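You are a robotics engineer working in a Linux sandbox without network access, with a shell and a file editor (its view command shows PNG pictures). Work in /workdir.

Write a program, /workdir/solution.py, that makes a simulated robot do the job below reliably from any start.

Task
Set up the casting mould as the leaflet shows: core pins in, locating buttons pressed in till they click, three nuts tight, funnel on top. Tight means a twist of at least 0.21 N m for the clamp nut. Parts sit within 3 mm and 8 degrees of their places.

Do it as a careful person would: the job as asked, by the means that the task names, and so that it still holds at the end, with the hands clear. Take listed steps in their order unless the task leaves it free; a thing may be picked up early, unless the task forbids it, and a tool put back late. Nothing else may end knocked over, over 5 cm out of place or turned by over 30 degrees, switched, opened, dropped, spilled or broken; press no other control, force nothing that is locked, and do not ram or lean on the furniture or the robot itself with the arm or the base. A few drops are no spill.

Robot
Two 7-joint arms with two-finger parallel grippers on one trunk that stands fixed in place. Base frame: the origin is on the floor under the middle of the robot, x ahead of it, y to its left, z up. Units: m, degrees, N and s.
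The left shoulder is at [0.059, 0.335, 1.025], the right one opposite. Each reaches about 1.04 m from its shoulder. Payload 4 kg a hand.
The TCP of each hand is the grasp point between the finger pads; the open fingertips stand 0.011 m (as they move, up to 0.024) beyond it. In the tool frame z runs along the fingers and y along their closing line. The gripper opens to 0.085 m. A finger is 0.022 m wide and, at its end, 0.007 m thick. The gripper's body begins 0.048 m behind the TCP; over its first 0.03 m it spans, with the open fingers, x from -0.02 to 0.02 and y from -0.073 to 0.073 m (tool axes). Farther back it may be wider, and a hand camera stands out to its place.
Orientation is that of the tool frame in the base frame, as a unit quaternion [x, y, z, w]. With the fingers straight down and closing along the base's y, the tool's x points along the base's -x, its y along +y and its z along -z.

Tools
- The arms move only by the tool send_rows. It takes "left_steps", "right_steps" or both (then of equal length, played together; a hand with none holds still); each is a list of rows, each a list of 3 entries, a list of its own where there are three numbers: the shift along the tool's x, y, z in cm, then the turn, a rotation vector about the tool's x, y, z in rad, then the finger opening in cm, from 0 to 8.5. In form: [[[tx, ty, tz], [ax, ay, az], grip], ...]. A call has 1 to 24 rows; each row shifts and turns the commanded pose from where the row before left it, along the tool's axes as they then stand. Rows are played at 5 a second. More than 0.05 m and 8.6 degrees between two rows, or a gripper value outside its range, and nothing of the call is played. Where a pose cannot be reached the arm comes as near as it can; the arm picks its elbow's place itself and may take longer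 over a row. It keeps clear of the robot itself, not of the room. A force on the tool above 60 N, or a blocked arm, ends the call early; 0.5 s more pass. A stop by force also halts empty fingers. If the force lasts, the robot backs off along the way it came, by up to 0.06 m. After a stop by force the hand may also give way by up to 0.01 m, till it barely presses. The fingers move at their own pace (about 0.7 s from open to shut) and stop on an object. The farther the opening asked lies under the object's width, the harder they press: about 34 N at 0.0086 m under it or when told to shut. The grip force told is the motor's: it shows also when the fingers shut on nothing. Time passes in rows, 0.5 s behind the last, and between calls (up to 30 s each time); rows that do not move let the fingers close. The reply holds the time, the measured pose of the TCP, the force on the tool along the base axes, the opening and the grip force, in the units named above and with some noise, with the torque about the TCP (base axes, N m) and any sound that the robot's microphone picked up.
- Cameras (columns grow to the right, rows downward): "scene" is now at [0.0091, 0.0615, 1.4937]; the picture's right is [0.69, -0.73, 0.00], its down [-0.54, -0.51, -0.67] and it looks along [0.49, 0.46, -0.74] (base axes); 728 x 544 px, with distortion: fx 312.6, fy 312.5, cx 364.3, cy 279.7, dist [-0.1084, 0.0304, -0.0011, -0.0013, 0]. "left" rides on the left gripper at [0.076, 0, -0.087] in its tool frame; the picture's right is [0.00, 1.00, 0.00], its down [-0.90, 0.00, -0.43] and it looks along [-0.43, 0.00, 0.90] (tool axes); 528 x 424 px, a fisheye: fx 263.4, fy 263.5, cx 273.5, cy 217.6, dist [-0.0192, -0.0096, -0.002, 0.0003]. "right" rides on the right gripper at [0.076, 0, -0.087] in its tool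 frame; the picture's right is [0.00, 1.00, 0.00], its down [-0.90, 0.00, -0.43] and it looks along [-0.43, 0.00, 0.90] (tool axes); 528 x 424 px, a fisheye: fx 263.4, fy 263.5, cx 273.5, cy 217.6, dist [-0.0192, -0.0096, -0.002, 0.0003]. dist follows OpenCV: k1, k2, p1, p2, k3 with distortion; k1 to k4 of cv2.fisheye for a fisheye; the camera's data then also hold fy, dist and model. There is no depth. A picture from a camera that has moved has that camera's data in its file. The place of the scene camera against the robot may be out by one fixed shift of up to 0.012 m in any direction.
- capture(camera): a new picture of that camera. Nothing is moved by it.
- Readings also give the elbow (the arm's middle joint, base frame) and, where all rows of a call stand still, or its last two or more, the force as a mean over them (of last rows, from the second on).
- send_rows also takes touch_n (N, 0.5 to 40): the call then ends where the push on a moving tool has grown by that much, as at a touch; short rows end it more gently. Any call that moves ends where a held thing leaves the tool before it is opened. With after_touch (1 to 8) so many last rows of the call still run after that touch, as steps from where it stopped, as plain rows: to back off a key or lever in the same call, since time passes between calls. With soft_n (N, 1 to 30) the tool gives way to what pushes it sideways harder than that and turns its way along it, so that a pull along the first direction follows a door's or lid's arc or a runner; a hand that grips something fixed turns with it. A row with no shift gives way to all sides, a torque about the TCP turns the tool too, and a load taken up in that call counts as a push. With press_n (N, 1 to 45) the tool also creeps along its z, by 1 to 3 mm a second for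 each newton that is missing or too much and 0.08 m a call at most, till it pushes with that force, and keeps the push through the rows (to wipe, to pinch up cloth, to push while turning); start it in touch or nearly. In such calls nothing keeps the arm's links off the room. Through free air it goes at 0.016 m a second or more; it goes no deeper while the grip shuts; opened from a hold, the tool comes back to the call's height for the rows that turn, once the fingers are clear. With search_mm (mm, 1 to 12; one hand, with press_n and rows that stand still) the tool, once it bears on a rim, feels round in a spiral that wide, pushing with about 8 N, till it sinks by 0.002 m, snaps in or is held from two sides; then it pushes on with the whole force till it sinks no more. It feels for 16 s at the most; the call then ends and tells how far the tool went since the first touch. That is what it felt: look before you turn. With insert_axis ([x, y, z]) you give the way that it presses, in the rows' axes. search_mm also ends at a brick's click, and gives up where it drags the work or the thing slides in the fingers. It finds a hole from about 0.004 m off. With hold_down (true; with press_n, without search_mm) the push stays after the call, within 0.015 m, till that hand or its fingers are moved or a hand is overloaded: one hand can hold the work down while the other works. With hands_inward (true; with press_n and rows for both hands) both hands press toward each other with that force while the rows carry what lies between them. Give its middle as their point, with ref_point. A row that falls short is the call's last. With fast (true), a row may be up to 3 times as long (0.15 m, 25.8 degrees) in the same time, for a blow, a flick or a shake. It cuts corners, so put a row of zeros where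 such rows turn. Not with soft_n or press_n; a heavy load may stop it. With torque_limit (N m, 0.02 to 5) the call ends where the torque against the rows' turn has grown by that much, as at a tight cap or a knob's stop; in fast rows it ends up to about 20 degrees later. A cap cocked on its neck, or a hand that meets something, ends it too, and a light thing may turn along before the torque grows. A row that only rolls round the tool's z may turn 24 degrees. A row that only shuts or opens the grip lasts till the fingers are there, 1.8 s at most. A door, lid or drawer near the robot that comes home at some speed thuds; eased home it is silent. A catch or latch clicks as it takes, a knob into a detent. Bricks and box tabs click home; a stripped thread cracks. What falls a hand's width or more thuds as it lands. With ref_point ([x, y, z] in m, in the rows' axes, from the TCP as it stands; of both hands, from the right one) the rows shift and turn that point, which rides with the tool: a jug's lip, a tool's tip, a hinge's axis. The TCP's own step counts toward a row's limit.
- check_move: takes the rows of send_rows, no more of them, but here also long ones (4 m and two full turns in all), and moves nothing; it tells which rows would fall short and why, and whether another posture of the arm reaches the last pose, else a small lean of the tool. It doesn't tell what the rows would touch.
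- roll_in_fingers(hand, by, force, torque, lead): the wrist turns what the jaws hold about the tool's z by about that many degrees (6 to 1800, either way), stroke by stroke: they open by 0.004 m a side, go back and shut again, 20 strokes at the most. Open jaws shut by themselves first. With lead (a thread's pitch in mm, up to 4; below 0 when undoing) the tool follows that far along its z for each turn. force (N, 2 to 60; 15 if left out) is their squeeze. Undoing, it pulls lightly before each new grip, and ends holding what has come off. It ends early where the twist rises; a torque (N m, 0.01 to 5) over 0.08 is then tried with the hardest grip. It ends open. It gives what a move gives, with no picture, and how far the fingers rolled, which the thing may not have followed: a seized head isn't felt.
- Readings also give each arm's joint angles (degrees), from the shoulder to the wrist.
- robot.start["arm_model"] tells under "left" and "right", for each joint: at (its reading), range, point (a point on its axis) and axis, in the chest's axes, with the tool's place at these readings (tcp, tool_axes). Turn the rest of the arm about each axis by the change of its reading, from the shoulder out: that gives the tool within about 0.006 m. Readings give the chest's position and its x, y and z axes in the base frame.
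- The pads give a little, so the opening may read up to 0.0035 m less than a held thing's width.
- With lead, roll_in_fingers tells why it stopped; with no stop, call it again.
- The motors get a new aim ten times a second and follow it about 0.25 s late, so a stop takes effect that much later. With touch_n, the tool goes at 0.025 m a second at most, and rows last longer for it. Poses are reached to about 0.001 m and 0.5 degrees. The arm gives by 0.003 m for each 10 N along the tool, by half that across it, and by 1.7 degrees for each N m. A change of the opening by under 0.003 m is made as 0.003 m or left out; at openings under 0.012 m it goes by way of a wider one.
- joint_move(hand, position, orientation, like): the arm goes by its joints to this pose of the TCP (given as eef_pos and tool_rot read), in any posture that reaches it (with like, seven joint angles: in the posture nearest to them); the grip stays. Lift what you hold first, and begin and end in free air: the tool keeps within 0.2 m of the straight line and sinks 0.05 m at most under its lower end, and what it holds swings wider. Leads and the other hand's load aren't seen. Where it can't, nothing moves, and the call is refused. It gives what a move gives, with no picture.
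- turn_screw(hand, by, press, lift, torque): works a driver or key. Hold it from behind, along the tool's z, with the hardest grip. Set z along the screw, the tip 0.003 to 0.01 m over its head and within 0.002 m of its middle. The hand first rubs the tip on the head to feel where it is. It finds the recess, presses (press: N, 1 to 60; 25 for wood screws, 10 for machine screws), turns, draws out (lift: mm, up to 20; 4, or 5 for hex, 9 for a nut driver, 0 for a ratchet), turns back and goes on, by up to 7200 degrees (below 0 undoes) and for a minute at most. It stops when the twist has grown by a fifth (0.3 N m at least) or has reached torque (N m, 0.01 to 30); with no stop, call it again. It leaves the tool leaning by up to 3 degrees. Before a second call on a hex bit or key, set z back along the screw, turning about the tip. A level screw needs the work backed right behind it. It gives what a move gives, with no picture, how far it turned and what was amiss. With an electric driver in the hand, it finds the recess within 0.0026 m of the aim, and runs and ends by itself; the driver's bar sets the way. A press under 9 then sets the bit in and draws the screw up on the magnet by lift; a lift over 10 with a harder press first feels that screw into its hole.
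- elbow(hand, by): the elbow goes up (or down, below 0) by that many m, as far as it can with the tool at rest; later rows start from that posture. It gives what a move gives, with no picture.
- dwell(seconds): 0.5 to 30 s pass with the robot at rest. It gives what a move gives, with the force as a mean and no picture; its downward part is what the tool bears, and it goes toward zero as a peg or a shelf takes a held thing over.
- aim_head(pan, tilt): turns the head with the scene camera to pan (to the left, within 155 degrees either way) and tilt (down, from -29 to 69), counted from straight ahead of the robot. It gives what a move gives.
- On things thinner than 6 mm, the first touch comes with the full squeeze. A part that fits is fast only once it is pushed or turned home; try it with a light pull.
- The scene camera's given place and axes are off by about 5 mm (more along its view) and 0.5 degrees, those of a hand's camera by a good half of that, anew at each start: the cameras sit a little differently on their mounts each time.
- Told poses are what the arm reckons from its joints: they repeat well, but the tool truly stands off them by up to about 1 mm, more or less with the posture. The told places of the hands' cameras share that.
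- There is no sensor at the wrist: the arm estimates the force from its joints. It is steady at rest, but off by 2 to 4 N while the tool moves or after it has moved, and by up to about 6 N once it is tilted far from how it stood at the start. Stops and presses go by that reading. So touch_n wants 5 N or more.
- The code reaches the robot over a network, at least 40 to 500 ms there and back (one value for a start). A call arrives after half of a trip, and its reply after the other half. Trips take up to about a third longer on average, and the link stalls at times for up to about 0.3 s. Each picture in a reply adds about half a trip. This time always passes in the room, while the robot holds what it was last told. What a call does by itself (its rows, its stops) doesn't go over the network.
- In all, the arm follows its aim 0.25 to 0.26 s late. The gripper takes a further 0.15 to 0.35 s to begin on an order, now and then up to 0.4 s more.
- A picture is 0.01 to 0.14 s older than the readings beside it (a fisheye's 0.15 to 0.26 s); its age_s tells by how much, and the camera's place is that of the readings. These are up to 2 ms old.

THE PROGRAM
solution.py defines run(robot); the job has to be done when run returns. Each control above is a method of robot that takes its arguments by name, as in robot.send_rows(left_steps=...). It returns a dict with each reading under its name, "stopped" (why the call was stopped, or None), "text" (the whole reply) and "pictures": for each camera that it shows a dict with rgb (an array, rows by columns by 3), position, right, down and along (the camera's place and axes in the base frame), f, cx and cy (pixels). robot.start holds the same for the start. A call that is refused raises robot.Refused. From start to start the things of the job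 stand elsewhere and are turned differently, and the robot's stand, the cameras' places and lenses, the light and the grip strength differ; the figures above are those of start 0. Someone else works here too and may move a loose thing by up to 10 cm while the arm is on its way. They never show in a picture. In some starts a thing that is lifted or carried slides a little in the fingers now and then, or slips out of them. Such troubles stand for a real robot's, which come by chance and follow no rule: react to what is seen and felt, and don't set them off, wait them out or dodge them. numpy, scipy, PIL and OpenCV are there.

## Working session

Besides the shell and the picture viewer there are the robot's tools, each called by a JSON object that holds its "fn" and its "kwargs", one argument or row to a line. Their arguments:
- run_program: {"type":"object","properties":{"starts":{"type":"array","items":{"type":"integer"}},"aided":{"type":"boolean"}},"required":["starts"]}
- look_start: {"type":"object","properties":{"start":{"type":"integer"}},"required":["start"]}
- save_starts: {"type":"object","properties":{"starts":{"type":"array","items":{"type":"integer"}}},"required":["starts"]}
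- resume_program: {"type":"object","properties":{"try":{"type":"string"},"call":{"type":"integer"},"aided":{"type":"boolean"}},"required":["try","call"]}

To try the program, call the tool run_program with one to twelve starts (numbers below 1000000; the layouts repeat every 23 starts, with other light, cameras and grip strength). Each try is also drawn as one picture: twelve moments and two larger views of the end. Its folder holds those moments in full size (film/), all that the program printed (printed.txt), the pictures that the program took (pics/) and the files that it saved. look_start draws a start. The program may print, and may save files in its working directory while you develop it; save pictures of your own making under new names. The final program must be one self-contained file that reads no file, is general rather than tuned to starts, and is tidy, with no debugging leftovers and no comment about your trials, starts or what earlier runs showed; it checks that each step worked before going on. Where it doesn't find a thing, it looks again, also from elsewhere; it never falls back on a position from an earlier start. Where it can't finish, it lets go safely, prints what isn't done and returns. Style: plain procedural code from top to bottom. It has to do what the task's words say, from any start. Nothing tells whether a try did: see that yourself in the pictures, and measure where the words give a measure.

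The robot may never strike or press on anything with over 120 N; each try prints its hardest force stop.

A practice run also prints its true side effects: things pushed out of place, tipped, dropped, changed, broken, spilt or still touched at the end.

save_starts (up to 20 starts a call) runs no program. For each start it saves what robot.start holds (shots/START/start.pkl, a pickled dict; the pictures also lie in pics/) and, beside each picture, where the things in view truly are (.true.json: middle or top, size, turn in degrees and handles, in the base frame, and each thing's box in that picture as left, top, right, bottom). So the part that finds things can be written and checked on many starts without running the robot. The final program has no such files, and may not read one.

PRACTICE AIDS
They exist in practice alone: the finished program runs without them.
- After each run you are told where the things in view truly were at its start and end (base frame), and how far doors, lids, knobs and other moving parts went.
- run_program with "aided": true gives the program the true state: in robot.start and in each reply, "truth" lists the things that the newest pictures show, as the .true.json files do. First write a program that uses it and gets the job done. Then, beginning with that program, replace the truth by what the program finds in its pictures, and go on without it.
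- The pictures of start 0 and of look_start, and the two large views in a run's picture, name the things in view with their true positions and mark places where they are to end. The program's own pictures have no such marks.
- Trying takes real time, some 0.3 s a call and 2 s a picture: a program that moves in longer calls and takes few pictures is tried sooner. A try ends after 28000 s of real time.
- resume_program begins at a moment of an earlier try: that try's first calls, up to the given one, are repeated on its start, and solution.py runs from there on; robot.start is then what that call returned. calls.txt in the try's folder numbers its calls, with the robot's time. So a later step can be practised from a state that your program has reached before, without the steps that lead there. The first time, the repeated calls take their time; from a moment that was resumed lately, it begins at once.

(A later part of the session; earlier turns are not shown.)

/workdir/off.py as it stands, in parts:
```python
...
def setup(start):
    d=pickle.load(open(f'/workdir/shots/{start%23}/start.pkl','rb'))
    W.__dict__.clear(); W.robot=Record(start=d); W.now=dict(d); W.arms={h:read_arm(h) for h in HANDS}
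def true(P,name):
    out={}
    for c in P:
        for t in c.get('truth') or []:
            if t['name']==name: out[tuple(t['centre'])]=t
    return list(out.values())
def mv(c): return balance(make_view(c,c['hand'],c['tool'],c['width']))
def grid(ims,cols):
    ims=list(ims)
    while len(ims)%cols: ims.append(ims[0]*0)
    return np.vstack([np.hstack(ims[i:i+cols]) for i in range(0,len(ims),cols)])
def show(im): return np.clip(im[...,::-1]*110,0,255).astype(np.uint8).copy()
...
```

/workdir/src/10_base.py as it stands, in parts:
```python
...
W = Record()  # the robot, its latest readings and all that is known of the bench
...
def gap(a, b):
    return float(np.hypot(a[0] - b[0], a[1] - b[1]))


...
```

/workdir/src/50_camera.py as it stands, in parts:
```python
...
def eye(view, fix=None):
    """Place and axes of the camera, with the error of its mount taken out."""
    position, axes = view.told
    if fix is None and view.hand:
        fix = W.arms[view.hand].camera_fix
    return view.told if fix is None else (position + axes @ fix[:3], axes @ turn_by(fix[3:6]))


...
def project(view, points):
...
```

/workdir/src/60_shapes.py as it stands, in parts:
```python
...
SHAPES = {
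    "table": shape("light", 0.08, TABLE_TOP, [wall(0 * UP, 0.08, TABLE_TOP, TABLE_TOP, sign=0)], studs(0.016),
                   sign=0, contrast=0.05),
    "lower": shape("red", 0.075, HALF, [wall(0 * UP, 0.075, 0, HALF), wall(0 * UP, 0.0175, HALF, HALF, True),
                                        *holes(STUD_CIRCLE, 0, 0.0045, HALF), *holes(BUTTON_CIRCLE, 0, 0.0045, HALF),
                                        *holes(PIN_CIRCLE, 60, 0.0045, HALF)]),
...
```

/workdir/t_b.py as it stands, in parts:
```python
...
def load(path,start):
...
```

{"fn": "run_program", "kwargs": {
  "starts": [0,1,5,8,9,11,14,15],
  "aided": true
}}

```text
start 0: the program ran to its end; ended at 173 s after 84 calls; force stops 0; side effects: none; picture: runs/018_start0/film.png
truly, at the start (base frame, m): mould table middle [0.535, 0.39, 0.907], turned -90.0 degrees; lower mould half middle [0.435, 0.56, 0.878], turned -70.0 degrees; core pin middle [0.491, 0.682, 0.882], turned 27.0 degrees; core pin middle [0.343, 0.394, 0.882], turned 158.0 degrees; core pin middle [0.567, 0.273, 0.882], turned -144.0 degrees; upper mould half middle [0.613, 0.57, 0.878], turned -105.0 degrees; clamp plate middle [0.402, 0.736, 0.874], turned -86.0 degrees; pouring funnel middle [0.687, 0.324, 0.893], turned -88.0 degrees; locating button middle [0.442, 0.337, 0.877], turned -152.0 degrees; locating button middle [0.356, 0.28, 0.877], turned -23.0 degrees; locating button middle [0.626, 0.235, 0.877], turned 142.0 degrees; clamp nut middle [0.774, 0.33, 0.877], turned -98.0 degrees; clamp nut middle [0.762, 0.266, 0.877], turned -150.0 degrees; clamp nut middle [0.475, 0.272, 0.877], turned -137.0 degrees; fan setting middle [0.581, -0.1, 0.807], turned -90.0 degrees
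truly, at the end (base frame, m): mould table middle [0.535, 0.39, 0.907], turned -90.0 degrees; lower mould half middle [0.435, 0.56, 0.878], turned -70.0 degrees; core pin middle [0.491, 0.682, 0.882], turned 27.0 degrees; core pin middle [0.343, 0.394, 0.882], turned 158.0 degrees; core pin middle [0.567, 0.273, 0.882], turned -144.0 degrees; upper mould half middle [0.613, 0.57, 0.878], turned -105.0 degrees; clamp plate middle [0.402, 0.736, 0.874], turned -86.0 degrees; pouring funnel middle [0.687, 0.324, 0.893], turned -88.0 degrees; locating button middle [0.442, 0.337, 0.877], turned -152.0 degrees; locating button middle [0.356, 0.28, 0.877], turned -23.0 degrees; locating button middle [0.626, 0.235, 0.877], turned 142.0 degrees; clamp nut middle [0.774, 0.33, 0.877], turned -98.0 degrees; clamp nut middle [0.762, 0.266, 0.877], turned -150.0 degrees; clamp nut middle [0.475, 0.272, 0.877], turned -137.0 degrees; fan setting middle [0.581, -0.1, 0.807], turned -90.0 degrees; top drawer middle [0.543, 0.53, 0.738], slid to 0.0 (shut 0.0, open 0.445)
truly, parts that move: top drawer slides from 0 (shut) to 445 (open) mm: 0 at the start, 0 to 0 on the way, 0 at the end; second drawer slides from 0 (shut) to 445 (open) mm: 0 at the start, 0 to 0 on the way, 0 at the end
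bench [306.7 294.9] [-276.2  143.8  105.7] 0.8692 [1, 1, 13, 1, 3, 2, 1, 1, 1, 1, 1] 7 74.0
[saved a at t=172.40]

start 1: the program ran to its end; ended at 169 s after 84 calls; force stops 0; side effects: none; picture: runs/018_start1/film.png
truly, at the start (base frame, m): mould table middle [0.39, -0.535, 0.907], turned 180.0 degrees; lower mould half middle [0.56, -0.435, 0.878], turned -160.0 degrees; core pin middle [0.759, -0.408, 0.882], turned 125.0 degrees; core pin middle [0.273, -0.516, 0.882], turned 97.0 degrees; core pin middle [0.247, -0.388, 0.882], turned -159.0 degrees; upper mould half middle [0.57, -0.613, 0.878], turned 165.0 degrees; clamp plate middle [0.778, -0.555, 0.874], turned -119.0 degrees; pouring funnel middle [0.304, -0.694, 0.893], turned -89.0 degrees; locating button middle [0.692, -0.435, 0.877], turned -77.0 degrees; locating button middle [0.243, -0.444, 0.877], turned -144.0 degrees; locating button middle [0.281, -0.45, 0.877], turned -90.0 degrees; clamp nut middle [0.42, -0.653, 0.877], turned -180.0 degrees; clamp nut middle [0.289, -0.408, 0.877], turned 178.0 degrees; clamp nut middle [0.344, -0.839, 0.877], turned 74.0 degrees; top drawer middle [0.53, -0.543, 0.738], slid to 0.0 (shut 0.0, open 0.445); leaflet middle [0.6, -0.801, 1.003], turned 180.0 degrees
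truly, at the end (base frame, m): mould table middle [0.39, -0.535, 0.907], turned 180.0 degrees; lower mould half middle [0.594, -0.45, 0.878], turned -162.0 degrees; core pin middle [0.759, -0.408, 0.882], turned 125.0 degrees; core pin middle [0.273, -0.516, 0.882], turned 97.0 degrees; core pin middle [0.247, -0.388, 0.882], turned -159.0 degrees; upper mould half middle [0.57, -0.613, 0.878], turned 165.0 degrees; clamp plate middle [0.778, -0.555, 0.874], turned -119.0 degrees; locating button middle [0.692, -0.435, 0.877], turned -77.0 degrees; locating button middle [0.243, -0.444, 0.877], turned -144.0 degrees; locating button middle [0.281, -0.45, 0.877], turned -90.0 degrees; clamp nut middle [0.42, -0.653, 0.877], turned -180.0 degrees; clamp nut middle [0.289, -0.408, 0.877], turned 178.0 degrees; fan setting middle [-0.1, -0.581, 0.807], turned 180.0 degrees; top drawer middle [0.53, -0.543, 0.738], slid to 0.0 (shut 0.0, open 0.445)
truly, parts that move: top drawer slides from 0 (shut) to 445 (open) mm: 0 at the start, 0 to 0 on the way, 0 at the end; second drawer slides from 0 (shut) to 445 (open) mm: 0 at the start, 0 to 0 on the way, 0 at the end
bench [302.7 292.1] [-279.3  140.7  100.7] 0.87 [0, 1, 14, 0, 1, 1, 1, 1, 2, 1, 2] 7 73.6
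[saved a at t=168.90]

start 5: the program ran to its end; ended at 281 s after 114 calls; force stops 0; side effects: none; picture: runs/018_start5/film.png
truly, at the start (base frame, m): mould table middle [0.619, -0.138, 0.907], turned -135.0 degrees; lower mould half middle [0.668, 0.053, 0.878], turned -115.0 degrees; core pin middle [0.424, -0.093, 0.882], turned -6.0 degrees; core pin middle [0.502, 0.01, 0.882], turned -127.0 degrees; core pin middle [0.443, -0.144, 0.882], turned 121.0 degrees; upper mould half middle [0.801, -0.066, 0.878], turned -150.0 degrees; clamp plate middle [0.782, 0.2, 0.874], turned -140.0 degrees; pouring funnel middle [0.663, -0.303, 0.893], turned 127.0 degrees; locating button middle [0.565, -0.059, 0.877], turned 65.0 degrees; locating button middle [0.493, -0.163, 0.877], turned 11.0 degrees; locating button middle [0.4, -0.124, 0.877], turned -61.0 degrees; clamp nut middle [0.57, -0.254, 0.877], turned -167.0 degrees; clamp nut middle [0.739, -0.354, 0.877], turned -170.0 degrees; clamp nut middle [0.694, -0.389, 0.877], turned 22.0 degrees
truly, at the end (base frame, m): mould table middle [0.619, -0.138, 0.907], turned -135.0 degrees; lower mould half middle [0.668, 0.053, 0.878], turned -115.0 degrees; core pin middle [0.424, -0.093, 0.882], turned -6.0 degrees; core pin middle [0.502, 0.01, 0.882], turned -127.0 degrees; core pin middle [0.443, -0.144, 0.882], turned 121.0 degrees; upper mould half middle [0.801, -0.066, 0.878], turned -150.0 degrees; clamp plate middle [0.782, 0.2, 0.874], turned -140.0 degrees; pouring funnel middle [0.663, -0.303, 0.893], turned 127.0 degrees; locating button middle [0.565, -0.059, 0.877], turned 65.0 degrees; locating button middle [0.4, -0.124, 0.877], turned -61.0 degrees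; clamp nut middle [0.57, -0.254, 0.877], turned -167.0 degrees; clamp nut middle [0.739, -0.354, 0.877], turned -170.0 degrees; clamp nut middle [0.694, -0.389, 0.877], turned 22.0 degrees; top drawer middle [0.723, -0.045, 0.738], slid to 0.0 (shut 0.0, open 0.445)
truly, parts that move: top drawer slides from 0 (shut) to 445 (open) mm: 0 at the start, 0 to 0 on the way, 0 at the end; second drawer slides from 0 (shut) to 445 (open) mm: 0 at the start, 0 to 0 on the way, 0 at the end
bench [304.9 296.7] [-273.7  146.3  105.8] 0.8694 [1, 1, 13, 0, 2, 0, 0, 1, 1, 2, 1] 10 155.9
[saved a at t=280.80]

start 8: the program ran to its end; ended at 249 s after 108 calls; force stops 0; side effects: none; picture: runs/018_start8/film.png
truly, at the start (base frame, m): mould table middle [0.6, -0.167, 0.907], turned -135.0 degrees; lower mould half middle [0.668, 0.053, 0.878], turned -115.0 degrees; core pin middle [0.47, -0.021, 0.882], turned 87.0 degrees; core pin middle [0.499, 0.034, 0.882], turned -9.0 degrees; core pin middle [0.703, -0.26, 0.882], turned -106.0 degrees; upper mould half middle [0.801, -0.065, 0.878], turned -150.0 degrees; clamp plate middle [0.765, 0.184, 0.874], turned -140.0 degrees; pouring funnel middle [0.658, -0.305, 0.893], turned 35.0 degrees; locating button middle [0.748, 0.197, 0.876], turned 128.0 degrees; locating button middle [0.466, -0.138, 0.877], turned -44.0 degrees; locating button middle [0.4, -0.066, 0.877], turned -29.0 degrees; clamp nut middle [0.415, -0.115, 0.877], turned 91.0 degrees; clamp nut middle [0.737, -0.193, 0.877], turned 113.0 degrees; clamp nut middle [0.753, -0.352, 0.877], turned -111.0 degrees; fan setting middle [0.305, -0.517, 0.807], turned -135.0 degrees
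truly, at the end (base frame, m): mould table middle [0.6, -0.167, 0.907], turned -135.0 degrees; lower mould half middle [0.668, 0.053, 0.878], turned -115.0 degrees; core pin middle [0.47, -0.021, 0.882], turned 87.0 degrees; core pin middle [0.499, 0.034, 0.882], turned -9.0 degrees; core pin middle [0.703, -0.26, 0.882], turned -106.0 degrees; upper mould half middle [0.801, -0.065, 0.878], turned -150.0 degrees; clamp plate middle [0.765, 0.184, 0.874], turned -140.0 degrees; pouring funnel middle [0.658, -0.305, 0.893], turned 35.0 degrees; locating button middle [0.748, 0.197, 0.876], turned 128.0 degrees; locating button middle [0.466, -0.138, 0.877], turned -44.0 degrees; locating button middle [0.4, -0.066, 0.877], turned -29.0 degrees; clamp nut middle [0.415, -0.115, 0.877], turned 91.0 degrees; clamp nut middle [0.737, -0.193, 0.877], turned 113.0 degrees; clamp nut middle [0.753, -0.352, 0.877], turned -111.0 degrees; top drawer middle [0.723, -0.044, 0.738], slid to 0.0 (shut 0.0, open 0.445)
truly, parts that move: top drawer slides from 0 (shut) to 445 (open) mm: 0 at the start, 0 to 0 on the way, 0 at the end; second drawer slides from 0 (shut) to 445 (open) mm: 0 at the start, 0 to 0 on the way, 0 at the end
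bench [297.3 613.3] [-436.9  -16.9  479.3] 0.8742 [2, 24, 16, 2, 2, 1, 2, 103, 1, 1] 8 141.2
[saved a at t=249.20]

start 9: the program ran to its end; ended at 249 s after 112 calls; force stops 0; side effects: none; picture: runs/018_start9/film.png
truly, at the start (base frame, m): mould table middle [0.599, -0.121, 0.907], turned -134.0 degrees; lower mould half middle [0.668, 0.053, 0.878], turned -115.0 degrees; core pin middle [0.435, -0.112, 0.882], turned -11.0 degrees; core pin middle [0.49, -0.001, 0.882], turned 38.0 degrees; core pin middle [0.396, -0.078, 0.882], turned 83.0 degrees; upper mould half middle [0.801, -0.065, 0.878], turned -150.0 degrees; clamp plate middle [0.787, 0.21, 0.874], turned 36.0 degrees; pouring funnel middle [0.641, -0.261, 0.893], turned -135.0 degrees; locating button middle [0.679, -0.223, 0.877], turned 141.0 degrees; locating button middle [0.428, -0.054, 0.877], turned 86.0 degrees; locating button middle [0.487, -0.172, 0.877], turned -127.0 degrees; clamp nut middle [0.723, -0.308, 0.877], turned -26.0 degrees; clamp nut middle [0.75, -0.389, 0.877], turned -34.0 degrees; clamp nut middle [0.663, -0.342, 0.877], turned 92.0 degrees
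truly, at the end (base frame, m): mould table middle [0.599, -0.121, 0.907], turned -134.0 degrees; lower mould half middle [0.668, 0.053, 0.878], turned -115.0 degrees; core pin middle [0.435, -0.112, 0.882], turned -11.0 degrees; core pin middle [0.49, -0.001, 0.882], turned 38.0 degrees; core pin middle [0.396, -0.078, 0.882], turned 83.0 degrees; upper mould half middle [0.801, -0.065, 0.878], turned -150.0 degrees; clamp plate middle [0.787, 0.21, 0.874], turned 36.0 degrees; pouring funnel middle [0.641, -0.261, 0.893], turned -135.0 degrees; locating button middle [0.679, -0.223, 0.877], turned 141.0 degrees; locating button middle [0.428, -0.054, 0.877], turned 86.0 degrees; locating button middle [0.487, -0.172, 0.877], turned -127.0 degrees; clamp nut middle [0.723, -0.308, 0.877], turned -26.0 degrees; clamp nut middle [0.75, -0.389, 0.877], turned -34.0 degrees; clamp nut middle [0.663, -0.342, 0.877], turned 92.0 degrees; top drawer middle [0.723, -0.044, 0.738], slid to 0.0 (shut 0.0, open 0.445); fan setting middle [0.305, -0.517, 0.807], turned -135.0 degrees
truly, parts that move: top drawer slides from 0 (shut) to 445 (open) mm: 0 at the start, 0 to 0 on the way, 0 at the end; second drawer slides from 0 (shut) to 445 (open) mm: 0 at the start, 0 to 0 on the way, 0 at the end
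bench [305.5 297.7] [-287.5  132.5  105.9] 0.87 [1, 1, 14, 0, 0, 1, 2, 4, 2, 2, 1] 10 147.2
[saved a at t=248.50]

start 11: the program ran to its end; ended at 257 s after 112 calls; force stops 0; side effects: none; picture: runs/018_start11/film.png
truly, at the start (base frame, m): mould table middle [0.595, -0.132, 0.907], turned -140.0 degrees; lower mould half middle [0.668, 0.053, 0.878], turned -115.0 degrees; core pin middle [0.441, -0.151, 0.882], turned -96.0 degrees; core pin middle [0.587, -0.302, 0.882], turned -105.0 degrees; core pin middle [0.733, -0.209, 0.882], turned 124.0 degrees; upper mould half middle [0.801, -0.066, 0.878], turned -150.0 degrees; clamp plate middle [0.859, 0.135, 0.874], turned -129.0 degrees; pouring funnel middle [0.739, -0.413, 0.893], turned 121.0 degrees; locating button middle [0.412, -0.076, 0.877], turned 40.0 degrees; locating button middle [0.418, -0.122, 0.877], turned -138.0 degrees; locating button middle [0.518, 0.025, 0.877], turned 141.0 degrees; clamp nut middle [0.788, -0.354, 0.877], turned -133.0 degrees; clamp nut middle [0.635, -0.322, 0.877], turned 172.0 degrees; clamp nut middle [0.688, -0.243, 0.877], turned -160.0 degrees
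truly, at the end (base frame, m): mould table middle [0.595, -0.132, 0.907], turned -140.0 degrees; lower mould half middle [0.668, 0.053, 0.878], turned -115.0 degrees; core pin middle [0.441, -0.151, 0.882], turned -96.0 degrees; core pin middle [0.733, -0.209, 0.882], turned 124.0 degrees; upper mould half middle [0.801, -0.066, 0.878], turned -150.0 degrees; clamp plate middle [0.859, 0.135, 0.874], turned -129.0 degrees; pouring funnel middle [0.739, -0.413, 0.893], turned 121.0 degrees; locating button middle [0.412, -0.076, 0.877], turned 40.0 degrees; locating button middle [0.418, -0.122, 0.877], turned -138.0 degrees; locating button middle [0.518, 0.025, 0.877], turned 141.0 degrees; clamp nut middle [0.788, -0.354, 0.877], turned -133.0 degrees; clamp nut middle [0.635, -0.322, 0.877], turned 172.0 degrees; clamp nut middle [0.688, -0.243, 0.877], turned -160.0 degrees; top drawer middle [0.723, -0.045, 0.738], slid to 0.0 (shut 0.0, open 0.445); second drawer middle [0.723, -0.045, 0.592], slid to 0.0 (shut 0.0, open 0.445)
truly, parts that move: top drawer slides from 0 (shut) to 445 (open) mm: 0 at the start, 0 to 0 on the way, 0 at the end; second drawer slides from 0 (shut) to 445 (open) mm: 0 at the start, 0 to 0 on the way, 0 at the end
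bench [305.4 295.4] [-282.5  137.5   98.8] 0.8688 [1, 1, 15, 1, 3, 1, 2, 0, 2, 2, 1] 10 148.4
[saved a at t=257.30]

start 14: the program ran to its end; ended at 254 s after 115 calls; force stops 0; side effects: none; picture: runs/018_start14/film.png
truly, at the start (base frame, m): mould table middle [0.619, -0.138, 0.907], turned -135.0 degrees; lower mould half middle [0.668, 0.053, 0.878], turned -115.0 degrees; core pin middle [0.579, -0.268, 0.882], turned -47.0 degrees; core pin middle [0.47, -0.177, 0.882], turned 58.0 degrees; core pin middle [0.516, -0.194, 0.882], turned 147.0 degrees; upper mould half middle [0.801, -0.065, 0.878], turned -150.0 degrees; clamp plate middle [0.764, 0.204, 0.874], turned -134.0 degrees; pouring funnel middle [0.623, -0.298, 0.893], turned -136.0 degrees; locating button middle [0.749, 0.175, 0.879], turned -76.0 degrees; locating button middle [0.435, -0.122, 0.877], turned 63.0 degrees; locating button middle [0.545, -0.217, 0.877], turned -76.0 degrees; clamp nut middle [0.677, -0.243, 0.877], turned 103.0 degrees; clamp nut middle [0.721, -0.324, 0.877], turned 3.0 degrees; clamp nut middle [0.754, -0.375, 0.877], turned 172.0 degrees; fan setting middle [0.305, -0.517, 0.807], turned -135.0 degrees
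truly, at the end (base frame, m): mould table middle [0.619, -0.138, 0.907], turned -135.0 degrees; lower mould half middle [0.668, 0.053, 0.878], turned -115.0 degrees; core pin middle [0.579, -0.268, 0.882], turned -47.0 degrees; core pin middle [0.47, -0.177, 0.882], turned 58.0 degrees; core pin middle [0.516, -0.194, 0.882], turned 147.0 degrees; upper mould half middle [0.801, -0.065, 0.878], turned -150.0 degrees; clamp plate middle [0.764, 0.204, 0.874], turned -134.0 degrees; pouring funnel middle [0.623, -0.298, 0.893], turned -136.0 degrees; locating button middle [0.749, 0.175, 0.879], turned -76.0 degrees; locating button middle [0.435, -0.122, 0.877], turned 63.0 degrees; locating button middle [0.545, -0.217, 0.877], turned -76.0 degrees; clamp nut middle [0.677, -0.243, 0.877], turned 103.0 degrees; clamp nut middle [0.721, -0.324, 0.877], turned 3.0 degrees; clamp nut middle [0.754, -0.375, 0.877], turned 172.0 degrees; top drawer middle [0.723, -0.044, 0.738], slid to 0.0 (shut 0.0, open 0.445); leaflet middle [0.955, -0.177, 1.003], turned -135.0 degrees
truly, parts that move: top drawer slides from 0 (shut) to 445 (open) mm: 0 at the start, 0 to 0 on the way, 0 at the end; second drawer slides from 0 (shut) to 445 (open) mm: 0 at the start, 0 to 0 on the way, 0 at the end
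bench [304.  296.2] [-284.8  135.2  101.2] 0.8701 [0, 1, 13, 1, 2, 1, 2, 2, 1, 2, 1] 10 137.0
[saved a at t=254.10]

start 15: the program ran to its end; ended at 292 s after 110 calls; force stops 0; side effects: none; picture: runs/018_start15/film.png
truly, at the start (base frame, m): mould table middle [0.604, -0.136, 0.907], turned -133.0 degrees; lower mould half middle [0.668, 0.053, 0.878], turned -115.0 degrees; core pin middle [0.693, -0.244, 0.882], turned -20.0 degrees; core pin middle [0.401, -0.099, 0.882], turned 71.0 degrees; core pin middle [0.511, -0.196, 0.882], turned 138.0 degrees; upper mould half middle [0.801, -0.065, 0.878], turned -150.0 degrees; clamp plate middle [0.832, 0.186, 0.874], turned 3.0 degrees; pouring funnel middle [0.635, -0.293, 0.893], turned -136.0 degrees; locating button middle [0.493, -0.032, 0.888], turned -3.0 degrees; locating button middle [0.504, 0.017, 0.877], turned -75.0 degrees; locating button middle [0.742, -0.198, 0.877], turned -165.0 degrees; clamp nut middle [0.756, -0.376, 0.877], turned -23.0 degrees; clamp nut middle [0.736, -0.436, 0.877], turned -132.0 degrees; clamp nut middle [0.696, -0.351, 0.877], turned -140.0 degrees
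truly, at the end (base frame, m): mould table middle [0.604, -0.136, 0.907], turned -133.0 degrees; lower mould half middle [0.668, 0.053, 0.878], turned -115.0 degrees; core pin middle [0.693, -0.244, 0.882], turned -20.0 degrees; core pin middle [0.401, -0.099, 0.882], turned 71.0 degrees; core pin middle [0.511, -0.196, 0.882], turned 138.0 degrees; upper mould half middle [0.801, -0.065, 0.878], turned -150.0 degrees; clamp plate middle [0.832, 0.186, 0.874], turned 3.0 degrees; pouring funnel middle [0.635, -0.293, 0.893], turned -136.0 degrees; locating button middle [0.493, -0.032, 0.888], turned -3.0 degrees; locating button middle [0.504, 0.017, 0.877], turned -75.0 degrees; locating button middle [0.742, -0.198, 0.877], turned -165.0 degrees; clamp nut middle [0.756, -0.376, 0.877], turned -23.0 degrees; clamp nut middle [0.736, -0.436, 0.877], turned -132.0 degrees; clamp nut middle [0.696, -0.351, 0.877], turned -140.0 degrees; leaflet middle [0.955, -0.177, 1.003], turned -135.0 degrees; top drawer middle [0.723, -0.044, 0.738], slid to 0.0 (shut 0.0, open 0.445)
truly, parts that move: top drawer slides from 0 (shut) to 445 (open) mm: 0 at the start, 0 to 0 on the way, 0 at the end; second drawer slides from 0 (shut) to 445 (open) mm: 0 at the start, 0 to 0 on the way, 0 at the end
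bench [303.6 297. ] [-287.1  132.9  111.4] 0.87 [0, 0, 14, 1, 3, 0, 1, 1, 0, 0, 2] 9 172.2
[saved a at t=291.30]
```

```bash
cd /workdir && cat >> off.py <<'EOF'
def loadrun(path,last=True):
    s=int(path.rstrip('/').split('start')[-1]); setup(s)
    P=pickle.load(open(path+'/pics.pkl','rb')); W.top=P[-1]['top']; W.bench=None; W.things=[]
    W.middle=np.array(true(P,'lower mould half')[0]['centre'])
    f=glob.glob(path+'/state_a.pkl')
    if f:
        d=pickle.load(open(f[0],'rb')); W.bench=d['bench']; W.things=d['things']; W.hands=d['hands']
        for t in W.things: t.shape=SHAPES[t.kind]
    for c in P:
        if c['fix'] is not None: W.arms[c['hand']].camera_fix=c['fix']
    V=[mv(c) for c in P]
    for v,c in zip(V,P): v.tag=c['tag']; v.c=c
    return P,V
EOF
cat > t_g.py <<'EOF'
from off import *
ims=[]
for s,xy in ((5,(0.565,-0.059)),(8,(0.748,0.197)),(14,(0.749,0.175)),(15,(0.493,-0.032)),(11,(0.412,-0.076)),(8,(0.466,-0.138))):
    P,V=loadrun(f'runs/018_start{s}')
    vs=[v for v in V if 'target' in v.c and gap(v.c['target'],xy)<0.01]
    print([t for t in true(P,'locating button') if gap(t['centre'],xy)<0.01])
    for v in (vs*5)[:5]:
        c=project(v,v.c['target']); k=2.0; M=np.array([[k,0,125-k*c[0]],[0,k,125-k*c[1]]])
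        im=cv2.warpAffine(show(v.rgb),M,(250,250),flags=cv2.INTER_CUBIC); cv2.putText(im,'%d %d'%(s,1000*np.linalg.norm(eye(v)[0]-v.c['target'])),(3,14),0,0.5,(0,255,255)); ims.append(im)
cv2.imwrite('v/a.png',grid(ims,5))
P,V=loadrun(f'runs/018_start8')
for c in P[:20]: print(c['tag'],c['hand'],c['top'],None if c['fix'] is None else c['fix']*1000)
EOF
python3 t_g.py
```

```text
[{'name': 'locating button', 'centre': [0.565, -0.059, 0.877], 'size': [0.013, 0.013, 0.02], 'yaw': 65.0, 'tilt': 90, 'foot_top_z': [0.87, 0.883]}]
[{'name': 'locating button', 'centre': [0.748, 0.197, 0.876], 'size': [0.013, 0.013, 0.02], 'yaw': 128.0, 'tilt': 90, 'foot_top_z': [0.867, 0.886]}]
[{'name': 'locating button', 'centre': [0.749, 0.175, 0.879], 'size': [0.013, 0.013, 0.02], 'yaw': -76.0, 'tilt': 119, 'foot_top_z': [0.866, 0.891]}]
[{'name': 'locating button', 'centre': [0.493, -0.032, 0.888], 'size': [0.013, 0.013, 0.02], 'yaw': -3.0, 'tilt': 0, 'foot_top_z': [0.878, 0.898]}]
[{'name': 'locating button', 'centre': [0.412, -0.076, 0.877], 'size': [0.013, 0.013, 0.02], 'yaw': 40.0, 'tilt': 90, 'foot_top_z': [0.87, 0.883]}]
[{'name': 'locating button', 'centre': [0.466, -0.138, 0.877], 'size': [0.013, 0.013, 0.02], 'yaw': -44.0, 'tilt': 90, 'foot_top_z': [0.87, 0.883]}]
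over left 0.8653561959141092 None
over left 0.8653561959141092 None
over left 0.8653561959141092 None
over left 0.8653561959141092 None
over right 0.8749370142034874 None
over right 0.8749370142034874 None
over right 0.8749370142034874 None
over right 0.8749370142034874 None
scan right 0.8822991812914021 [ 4.56  2.82 -2.07 -2.76 -5.49 -1.69]
scan right 0.8822991812914021 [ 4.56  2.82 -2.07 -2.76 -5.49 -1.69]
scan right 0.8822991812914021 [ 4.56  2.82 -2.07 -2.76 -5.49 -1.69]
scan right 0.8822991812914021 [ 4.56  2.82 -2.07 -2.76 -5.49 -1.69]
scan left 0.8822991812914021 [ 2.67  0.06  5.84  0.94  2.84 -1.31]
scan left 0.8822991812914021 [ 2.67  0.06  5.84  0.94  2.84 -1.31]
scan left 0.8822991812914021 [ 2.67  0.06  5.84  0.94  2.84 -1.31]
scan left 0.8822991812914021 [ 2.67  0.06  5.84  0.94  2.84 -1.31]
button left 0.8741739077787906 [ 2.21  0.25  5.33  1.09  3.66 -1.17]
button left 0.8741739077787906 [ 2.21  0.25  5.33  1.09  3.66 -1.17]
near left 0.8741739077787906 [ 2.21  0.25  5.33  1.09  3.66 -1.17]
near left 0.8741739077787906 [ 2.21  0.25  5.33  1.09  3.66 -1.17]
```

View /workdir/v/a.png

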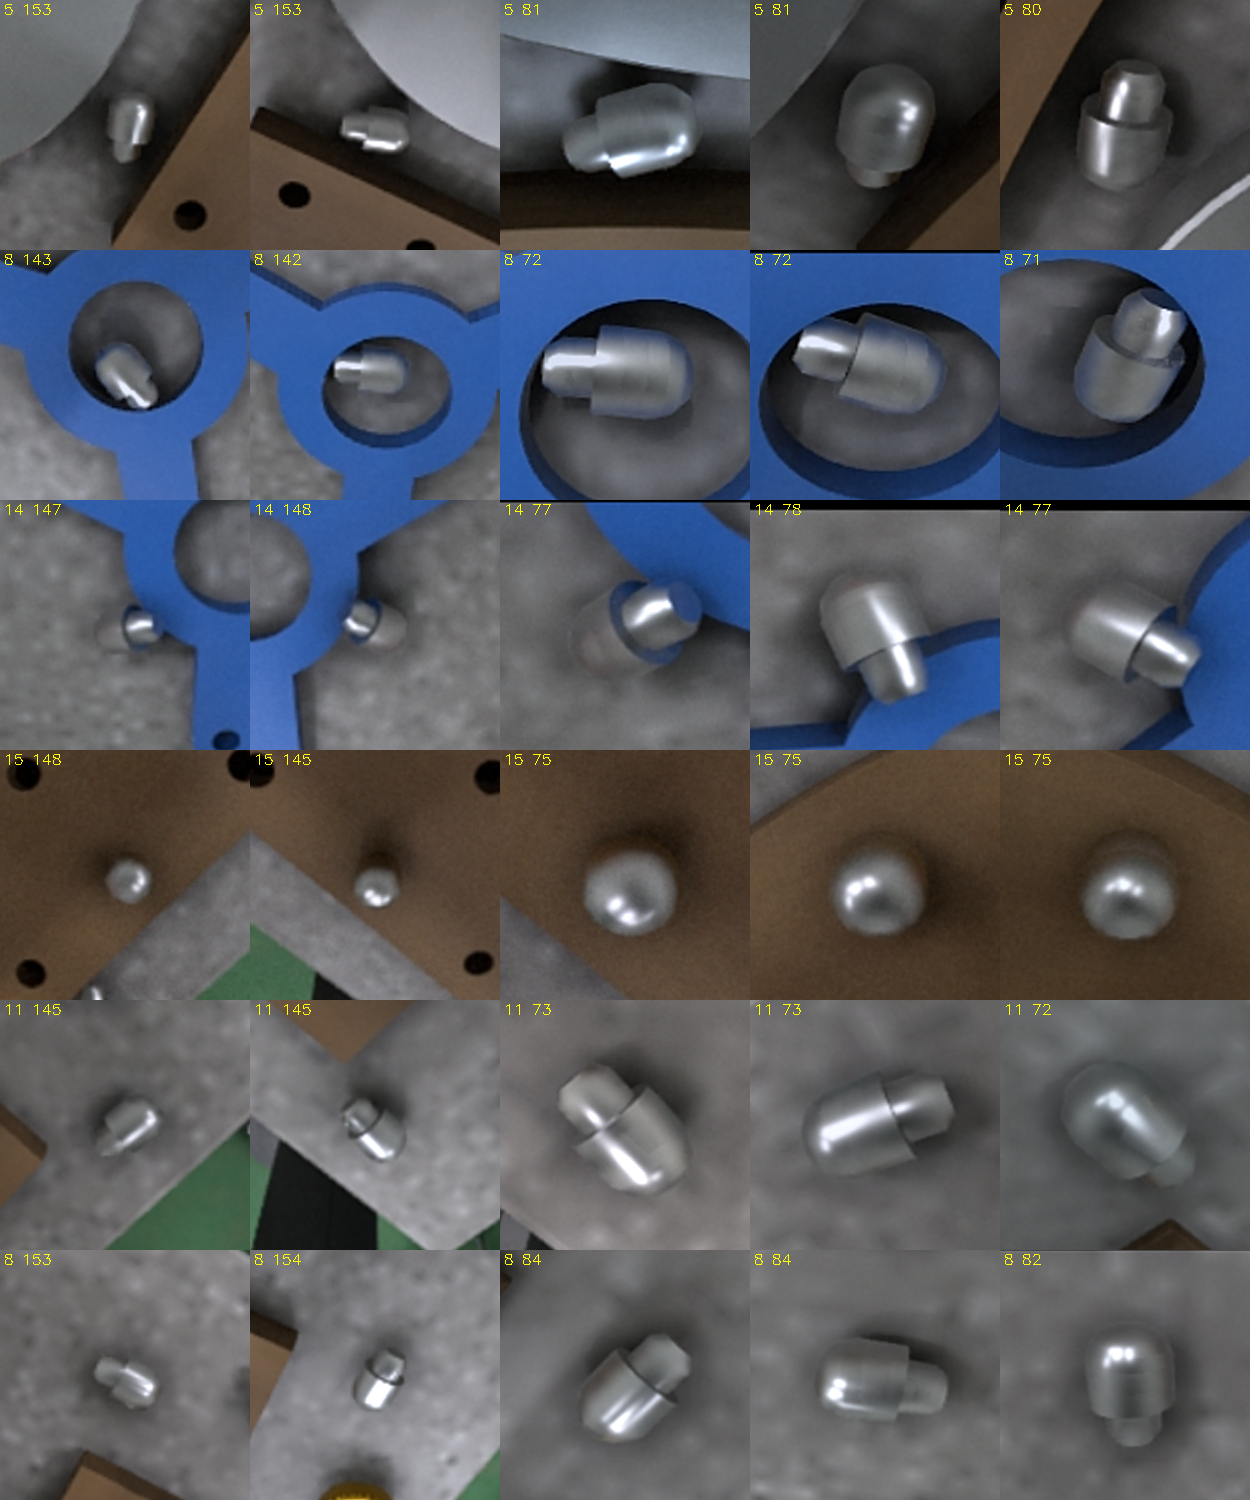

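```bash
cd /workdir && ls && wc -l src/*.py && cat src/10_base.py src/20_arm.py src/30_room.py
```

```text
dev.py
devtail.py
e1.py
e2.py
e3.py
e4.py
e5.py
e6.py
e7.py
e8.py
geo.py
kin.py
mk.sh
mont.py
off.py
pics
rs.sh
runs
shots
solution.py
src
start0
t_a.py
t_b.py
t_c.py
t_cal.py
t_d.py
t_e.py
t_f.py
t_find.py
t_fit.py
t_g.py
t_ik.py
t_plan.py
tab.py
v
   70 src/10_base.py
   43 src/20_arm.py
   98 src/30_room.py
   85 src/40_move.py
  156 src/50_camera.py
  102 src/60_shapes.py
  154 src/65_fit.py
  215 src/70_find.py
  152 src/75_look.py
  243 src/80_plan.py
   39 src/85_handle.py
 1357 total
"""Sets up the casting mould in the leaflet's order.

Lengths are in m and angles in degrees. A hand pose is [x, y, z, yaw, tilt]: the hand camera looks along
yaw, the fingers lean that way by tilt, and they always close along a level line.
"""
import heapq
from contextlib import suppress
from functools import lru_cache
from itertools import combinations, islice, product
from types import SimpleNamespace as Record

import cv2
import numpy as np
from scipy.optimize import least_squares
from scipy.spatial.transform import Rotation

HANDS = ("left", "right")
UP = np.array([0.0, 0.0, 1.0])
WIDE = 0.085

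W = Record()  # the robot, its latest readings and all that is known of the bench


class Trouble(Exception):
    """A step did not work; the caller looks again and retries."""


# ---------------------------------------------------------------- geometry

def wrap(angle, period=360.0):
    return (angle + period / 2) % period - period / 2


def heading(angle):
    a = np.radians(angle)
    return np.stack([np.cos(a), np.sin(a), np.zeros_like(a)], -1)


def bearing(v):
    return np.degrees(np.arctan2(v[1], v[0]))


def gap(a, b):
    return float(np.hypot(a[0] - b[0], a[1] - b[1]))


def unit(v):
    return v / (np.linalg.norm(v, axis=-1, keepdims=True) + 1e-12)


def turn_z(angle):
    c, s = np.cos(np.radians(angle)), np.sin(np.radians(angle))
    return np.array([[c, -s, 0], [s, c, 0], [0, 0, 1]])


def turn_y(angle):
    c, s = np.cos(np.radians(angle)), np.sin(np.radians(angle))
    return np.array([[c, 0, s], [0, 1, 0], [-s, 0, c]])


def turn_by(rotvec):
    return cv2.Rodrigues(np.array(rotvec, float))[0]


def tool_axes(pose):
    return turn_z(pose[3]) @ turn_y(180 - pose[4])


def shifted(pose, by):
    return np.r_[pose[:3] + by, pose[3:]]


# ---------------------------------------------------------------- the arm's reach

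def read_arm(hand):
    """Link lengths, shoulder and joint signs from the robot's own model."""
    model = W.robot.start["arm_model"][hand]
    points, axes = np.array(model["point"]), np.array(model["axis"])
    links = [UP, points[3] - points[1], points[5] - points[3], np.array(model["tcp"]) - points[5]]
    return Record(shoulder=np.r_[points[0, :2], points[1, 2]] + W.robot.start["chest position"],
                  lengths=[np.linalg.norm(link) for link in links[1:]],
                  signs=[np.sign(axes[2 * i] @ links[i]) for i in range(4)],
                  opening=WIDE, command=None, camera_fix=None, held=None)


def posture(hand, pose):
    """Joint angles, elbow and wrist with the elbow up, and how near the arm is to a limit (1 = at it)."""
    arm = W.arms[hand]
    upper, fore, tool = arm.lengths
    axes = tool_axes(pose)
    wrist = pose[:3] - tool * axes[:, 2]
    to_wrist = wrist - arm.shoulder
    span, level, swing = np.linalg.norm(to_wrist), np.hypot(*to_wrist[:2]), bearing(to_wrist)
    bend = np.arccos(np.clip((span ** 2 - upper ** 2 - fore ** 2) / (2 * upper * fore), -1, 1))
    lean = np.arctan2(level, to_wrist[2]) - np.arctan2(fore * np.sin(bend), upper + fore * np.cos(bend))
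    lean, bend = np.degrees([lean, bend])
    elbow = arm.shoulder + upper * turn_z(swing) @ turn_y(lean)[:, 2]
    m = turn_y(-lean - bend) @ turn_z(-swing) @ axes
    twist, nod = bearing(m[:, 2]), np.degrees(np.arccos(np.clip(m[2, 2], -1, 1)))
    roll = np.degrees(np.arctan2(-m[2, 1], m[2, 0]))
    s = arm.signs
    joints = np.array([s[0] * swing, lean, 0, bend, s[2] * twist, nod, s[3] * roll])
    strain = max(abs(span - 0.5) / 0.222, abs(nod - 66) / 47, abs(twist) / 115, abs(roll) / 164,
                 abs(swing) / 140, 0.19 / max(level, 0.01))
    return Record(joints=joints, elbow=elbow, wrist=wrist, strain=strain)


def unwound(hand, pose):
    """The pose with its yaw in the one full turn that the wrist covers without passing its stop."""
    swing = bearing(pose[:3] - W.arms[hand].shoulder)
    roll = posture(hand, pose).joints[6] * W.arms[hand].signs[3]
    middle = swing + 180 - roll
    return np.r_[pose[:3], middle + wrap(pose[3] - middle), pose[4]]


# ---------------------------------------------------------------- keeping clear of things

def tip_reach(opening):
    """How far the fingertips stand beyond the TCP; they swing forward as they shut."""
    return np.sqrt(0.0575 ** 2 - (opening / 2 - 0.0057) ** 2) - 0.0332


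@lru_cache(maxsize=None)
def hand_balls(opening):
    """The hand as balls [x, y, z, radius] in the tool frame; the first 48 are the two pads."""
    half, tip = opening * 500, tip_reach(opening) * 1000
    outer = 63 - 8 * (1 - opening / WIDE)
    finger = [(x, half + 3.5, tip - 3.5 - 4.4 * k, 3.5) for x in (-7.8, 0, 7.8) for k in range(8)]
    links = [(x, half + 8.5, tip - 11 - 6 * k, 5) for x in (-3, 3) for k in range(6)]
    links += [(x, half + y, tip - z, 7) for x in (-6.5, 6.5) for y, z in ((8, 44), (16, 47), (25, 50))]
    for s in np.linspace(0.17, 1, 6):
        links.append((0, (half + 25) * (1 - s) + outer * s, (tip - 50) * (1 - s) - (70 + half * 0.45) * s, 9))
        links += [(x, (half + 7.5) * (1 - s) + 13 * s, (tip - 48) * (1 - s) - 78 * s, 7) for x in (-12.5, 12.5)]
    links += [(0, 20, -70, 20), (0, 40, -86, 16), (-38, 8, -96, 16), (-38, 8, -112, 16), (50, 26, -155, 25)]
    body = [(0, 0, -68, 20), (80, 0, -98, 20), (55, 0, -112, 12), (50, 0, -155, 25)]
    body += [(x, y, -110, 14) for x, y, _ in 25 * heading(np.arange(0, 360, 45))]
    body += [(0, 0, -z, 41 if z < 200 else 49) for z in range(135, 320, 30)]
    mirror = np.array([1, -1, 1, 1])
    return np.vstack([finger, finger * mirror, links, links * mirror, body]) / 1000


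def post(centre, radius, top):
    return [centre[0], centre[1], 0, 0, 0, radius, top]


def block(centre, yaw, half_length, half_width, top):
    return [centre[0], centre[1], yaw, half_length, half_width, 0, top]


def distances(points, solids):
    """Distance from each point to the nearest of the upright solids made by post() and block()."""
    solids = np.asarray(solids)
    dx, dy = points[:, :1] - solids[:, 0], points[:, 1:2] - solids[:, 1]
    c, s = np.cos(np.radians(solids[:, 2])), np.sin(np.radians(solids[:, 2]))
    u, v = np.abs(dx * c + dy * s) - solids[:, 3], np.abs(dy * c - dx * s) - solids[:, 4]
    side = np.hypot(np.maximum(u, 0), np.maximum(v, 0)) + np.minimum(np.maximum(u, v), 0) - solids[:, 5]
    above = points[:, 2:] - solids[:, 6]
    return (np.hypot(np.maximum(side, 0), np.maximum(above, 0)) + np.minimum(np.maximum(side, above), 0)).min(1)


def clearance(hand, pose, balls, solids):
    """Least distance of hand, load and forearm from the solids; -1 if the pose is out of reach."""
    arm = posture(hand, pose)
    if arm.strain > 1:
        return -1.0
    forearm = np.linspace(arm.wrist, arm.elbow, 5)
    points = np.vstack([balls[:, :3] @ tool_axes(pose).T + pose[:3], forearm])
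    return float((distances(points, solids) - np.r_[balls[:, 3], [0.06] * 5]).min())


def effort(a, b):
    return np.linalg.norm(a[:3] - b[:3]) + 0.0012 * abs(a[3] - b[3]) + 0.002 * abs(a[4] - b[4])


def find_way(hand, start, goal, balls, solids, margin=0.012):
    """The shortest chain of straight moves that stays in reach and clear, or None."""
    shoulder = W.arms[hand].shoulder
    nodes = [start, goal]
    tilts = {start[4], goal[4]} | (set() if W.arms[hand].held else {0.0})
    for end in (start, goal):
        inward = heading(bearing(shoulder - end[:3]))
        for lift in (0.0, 0.03, 0.07, 0.12, 0.2, 0.3):
            for pull in (-0.1, 0.0, 0.04, 0.1, 0.22):
                nodes += [np.r_[end[:3] + lift * UP + pull * inward, end[3], tilt] for tilt in tilts]
    nodes = nodes[:2] + [n for n in nodes[2:] if clearance(hand, n, balls, solids) > margin]
    ends = [(end, clearance(hand, end, balls, solids)) for end in (start, goal)]

    def free(a, b):
        count = int(effort(a, b) / 0.012) + 2
        for s in sorted(np.linspace(0, 1, count + 1)[1:-1], key=lambda s: abs(s - 0.5)):
            pose = a + s * (b - a)
            need = min([margin] + [room - 0.001 + 0.15 * effort(pose, end) for end, room in ends])
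            if clearance(hand, pose, balls, solids) < need:
                return False
        return True

    ways, offers = {}, [(0.0, 0.0, 0, [])]
    for _ in range(1500):
        if not offers:
            break
        _, cost, i, before = heapq.heappop(offers)
        if i in ways or (before and not free(nodes[before[-1]], nodes[i])):
            continue
        ways[i] = before + [i]
        if i == 1:
            return [nodes[k] for k in ways[i][1:]]
        for k, node in enumerate(nodes):
            if k not in ways:
                total = cost + effort(nodes[i], node) + 0.03
                heapq.heappush(offers, (total + 1.3 * effort(node, goal), total, k, ways[i]))
    return None
```

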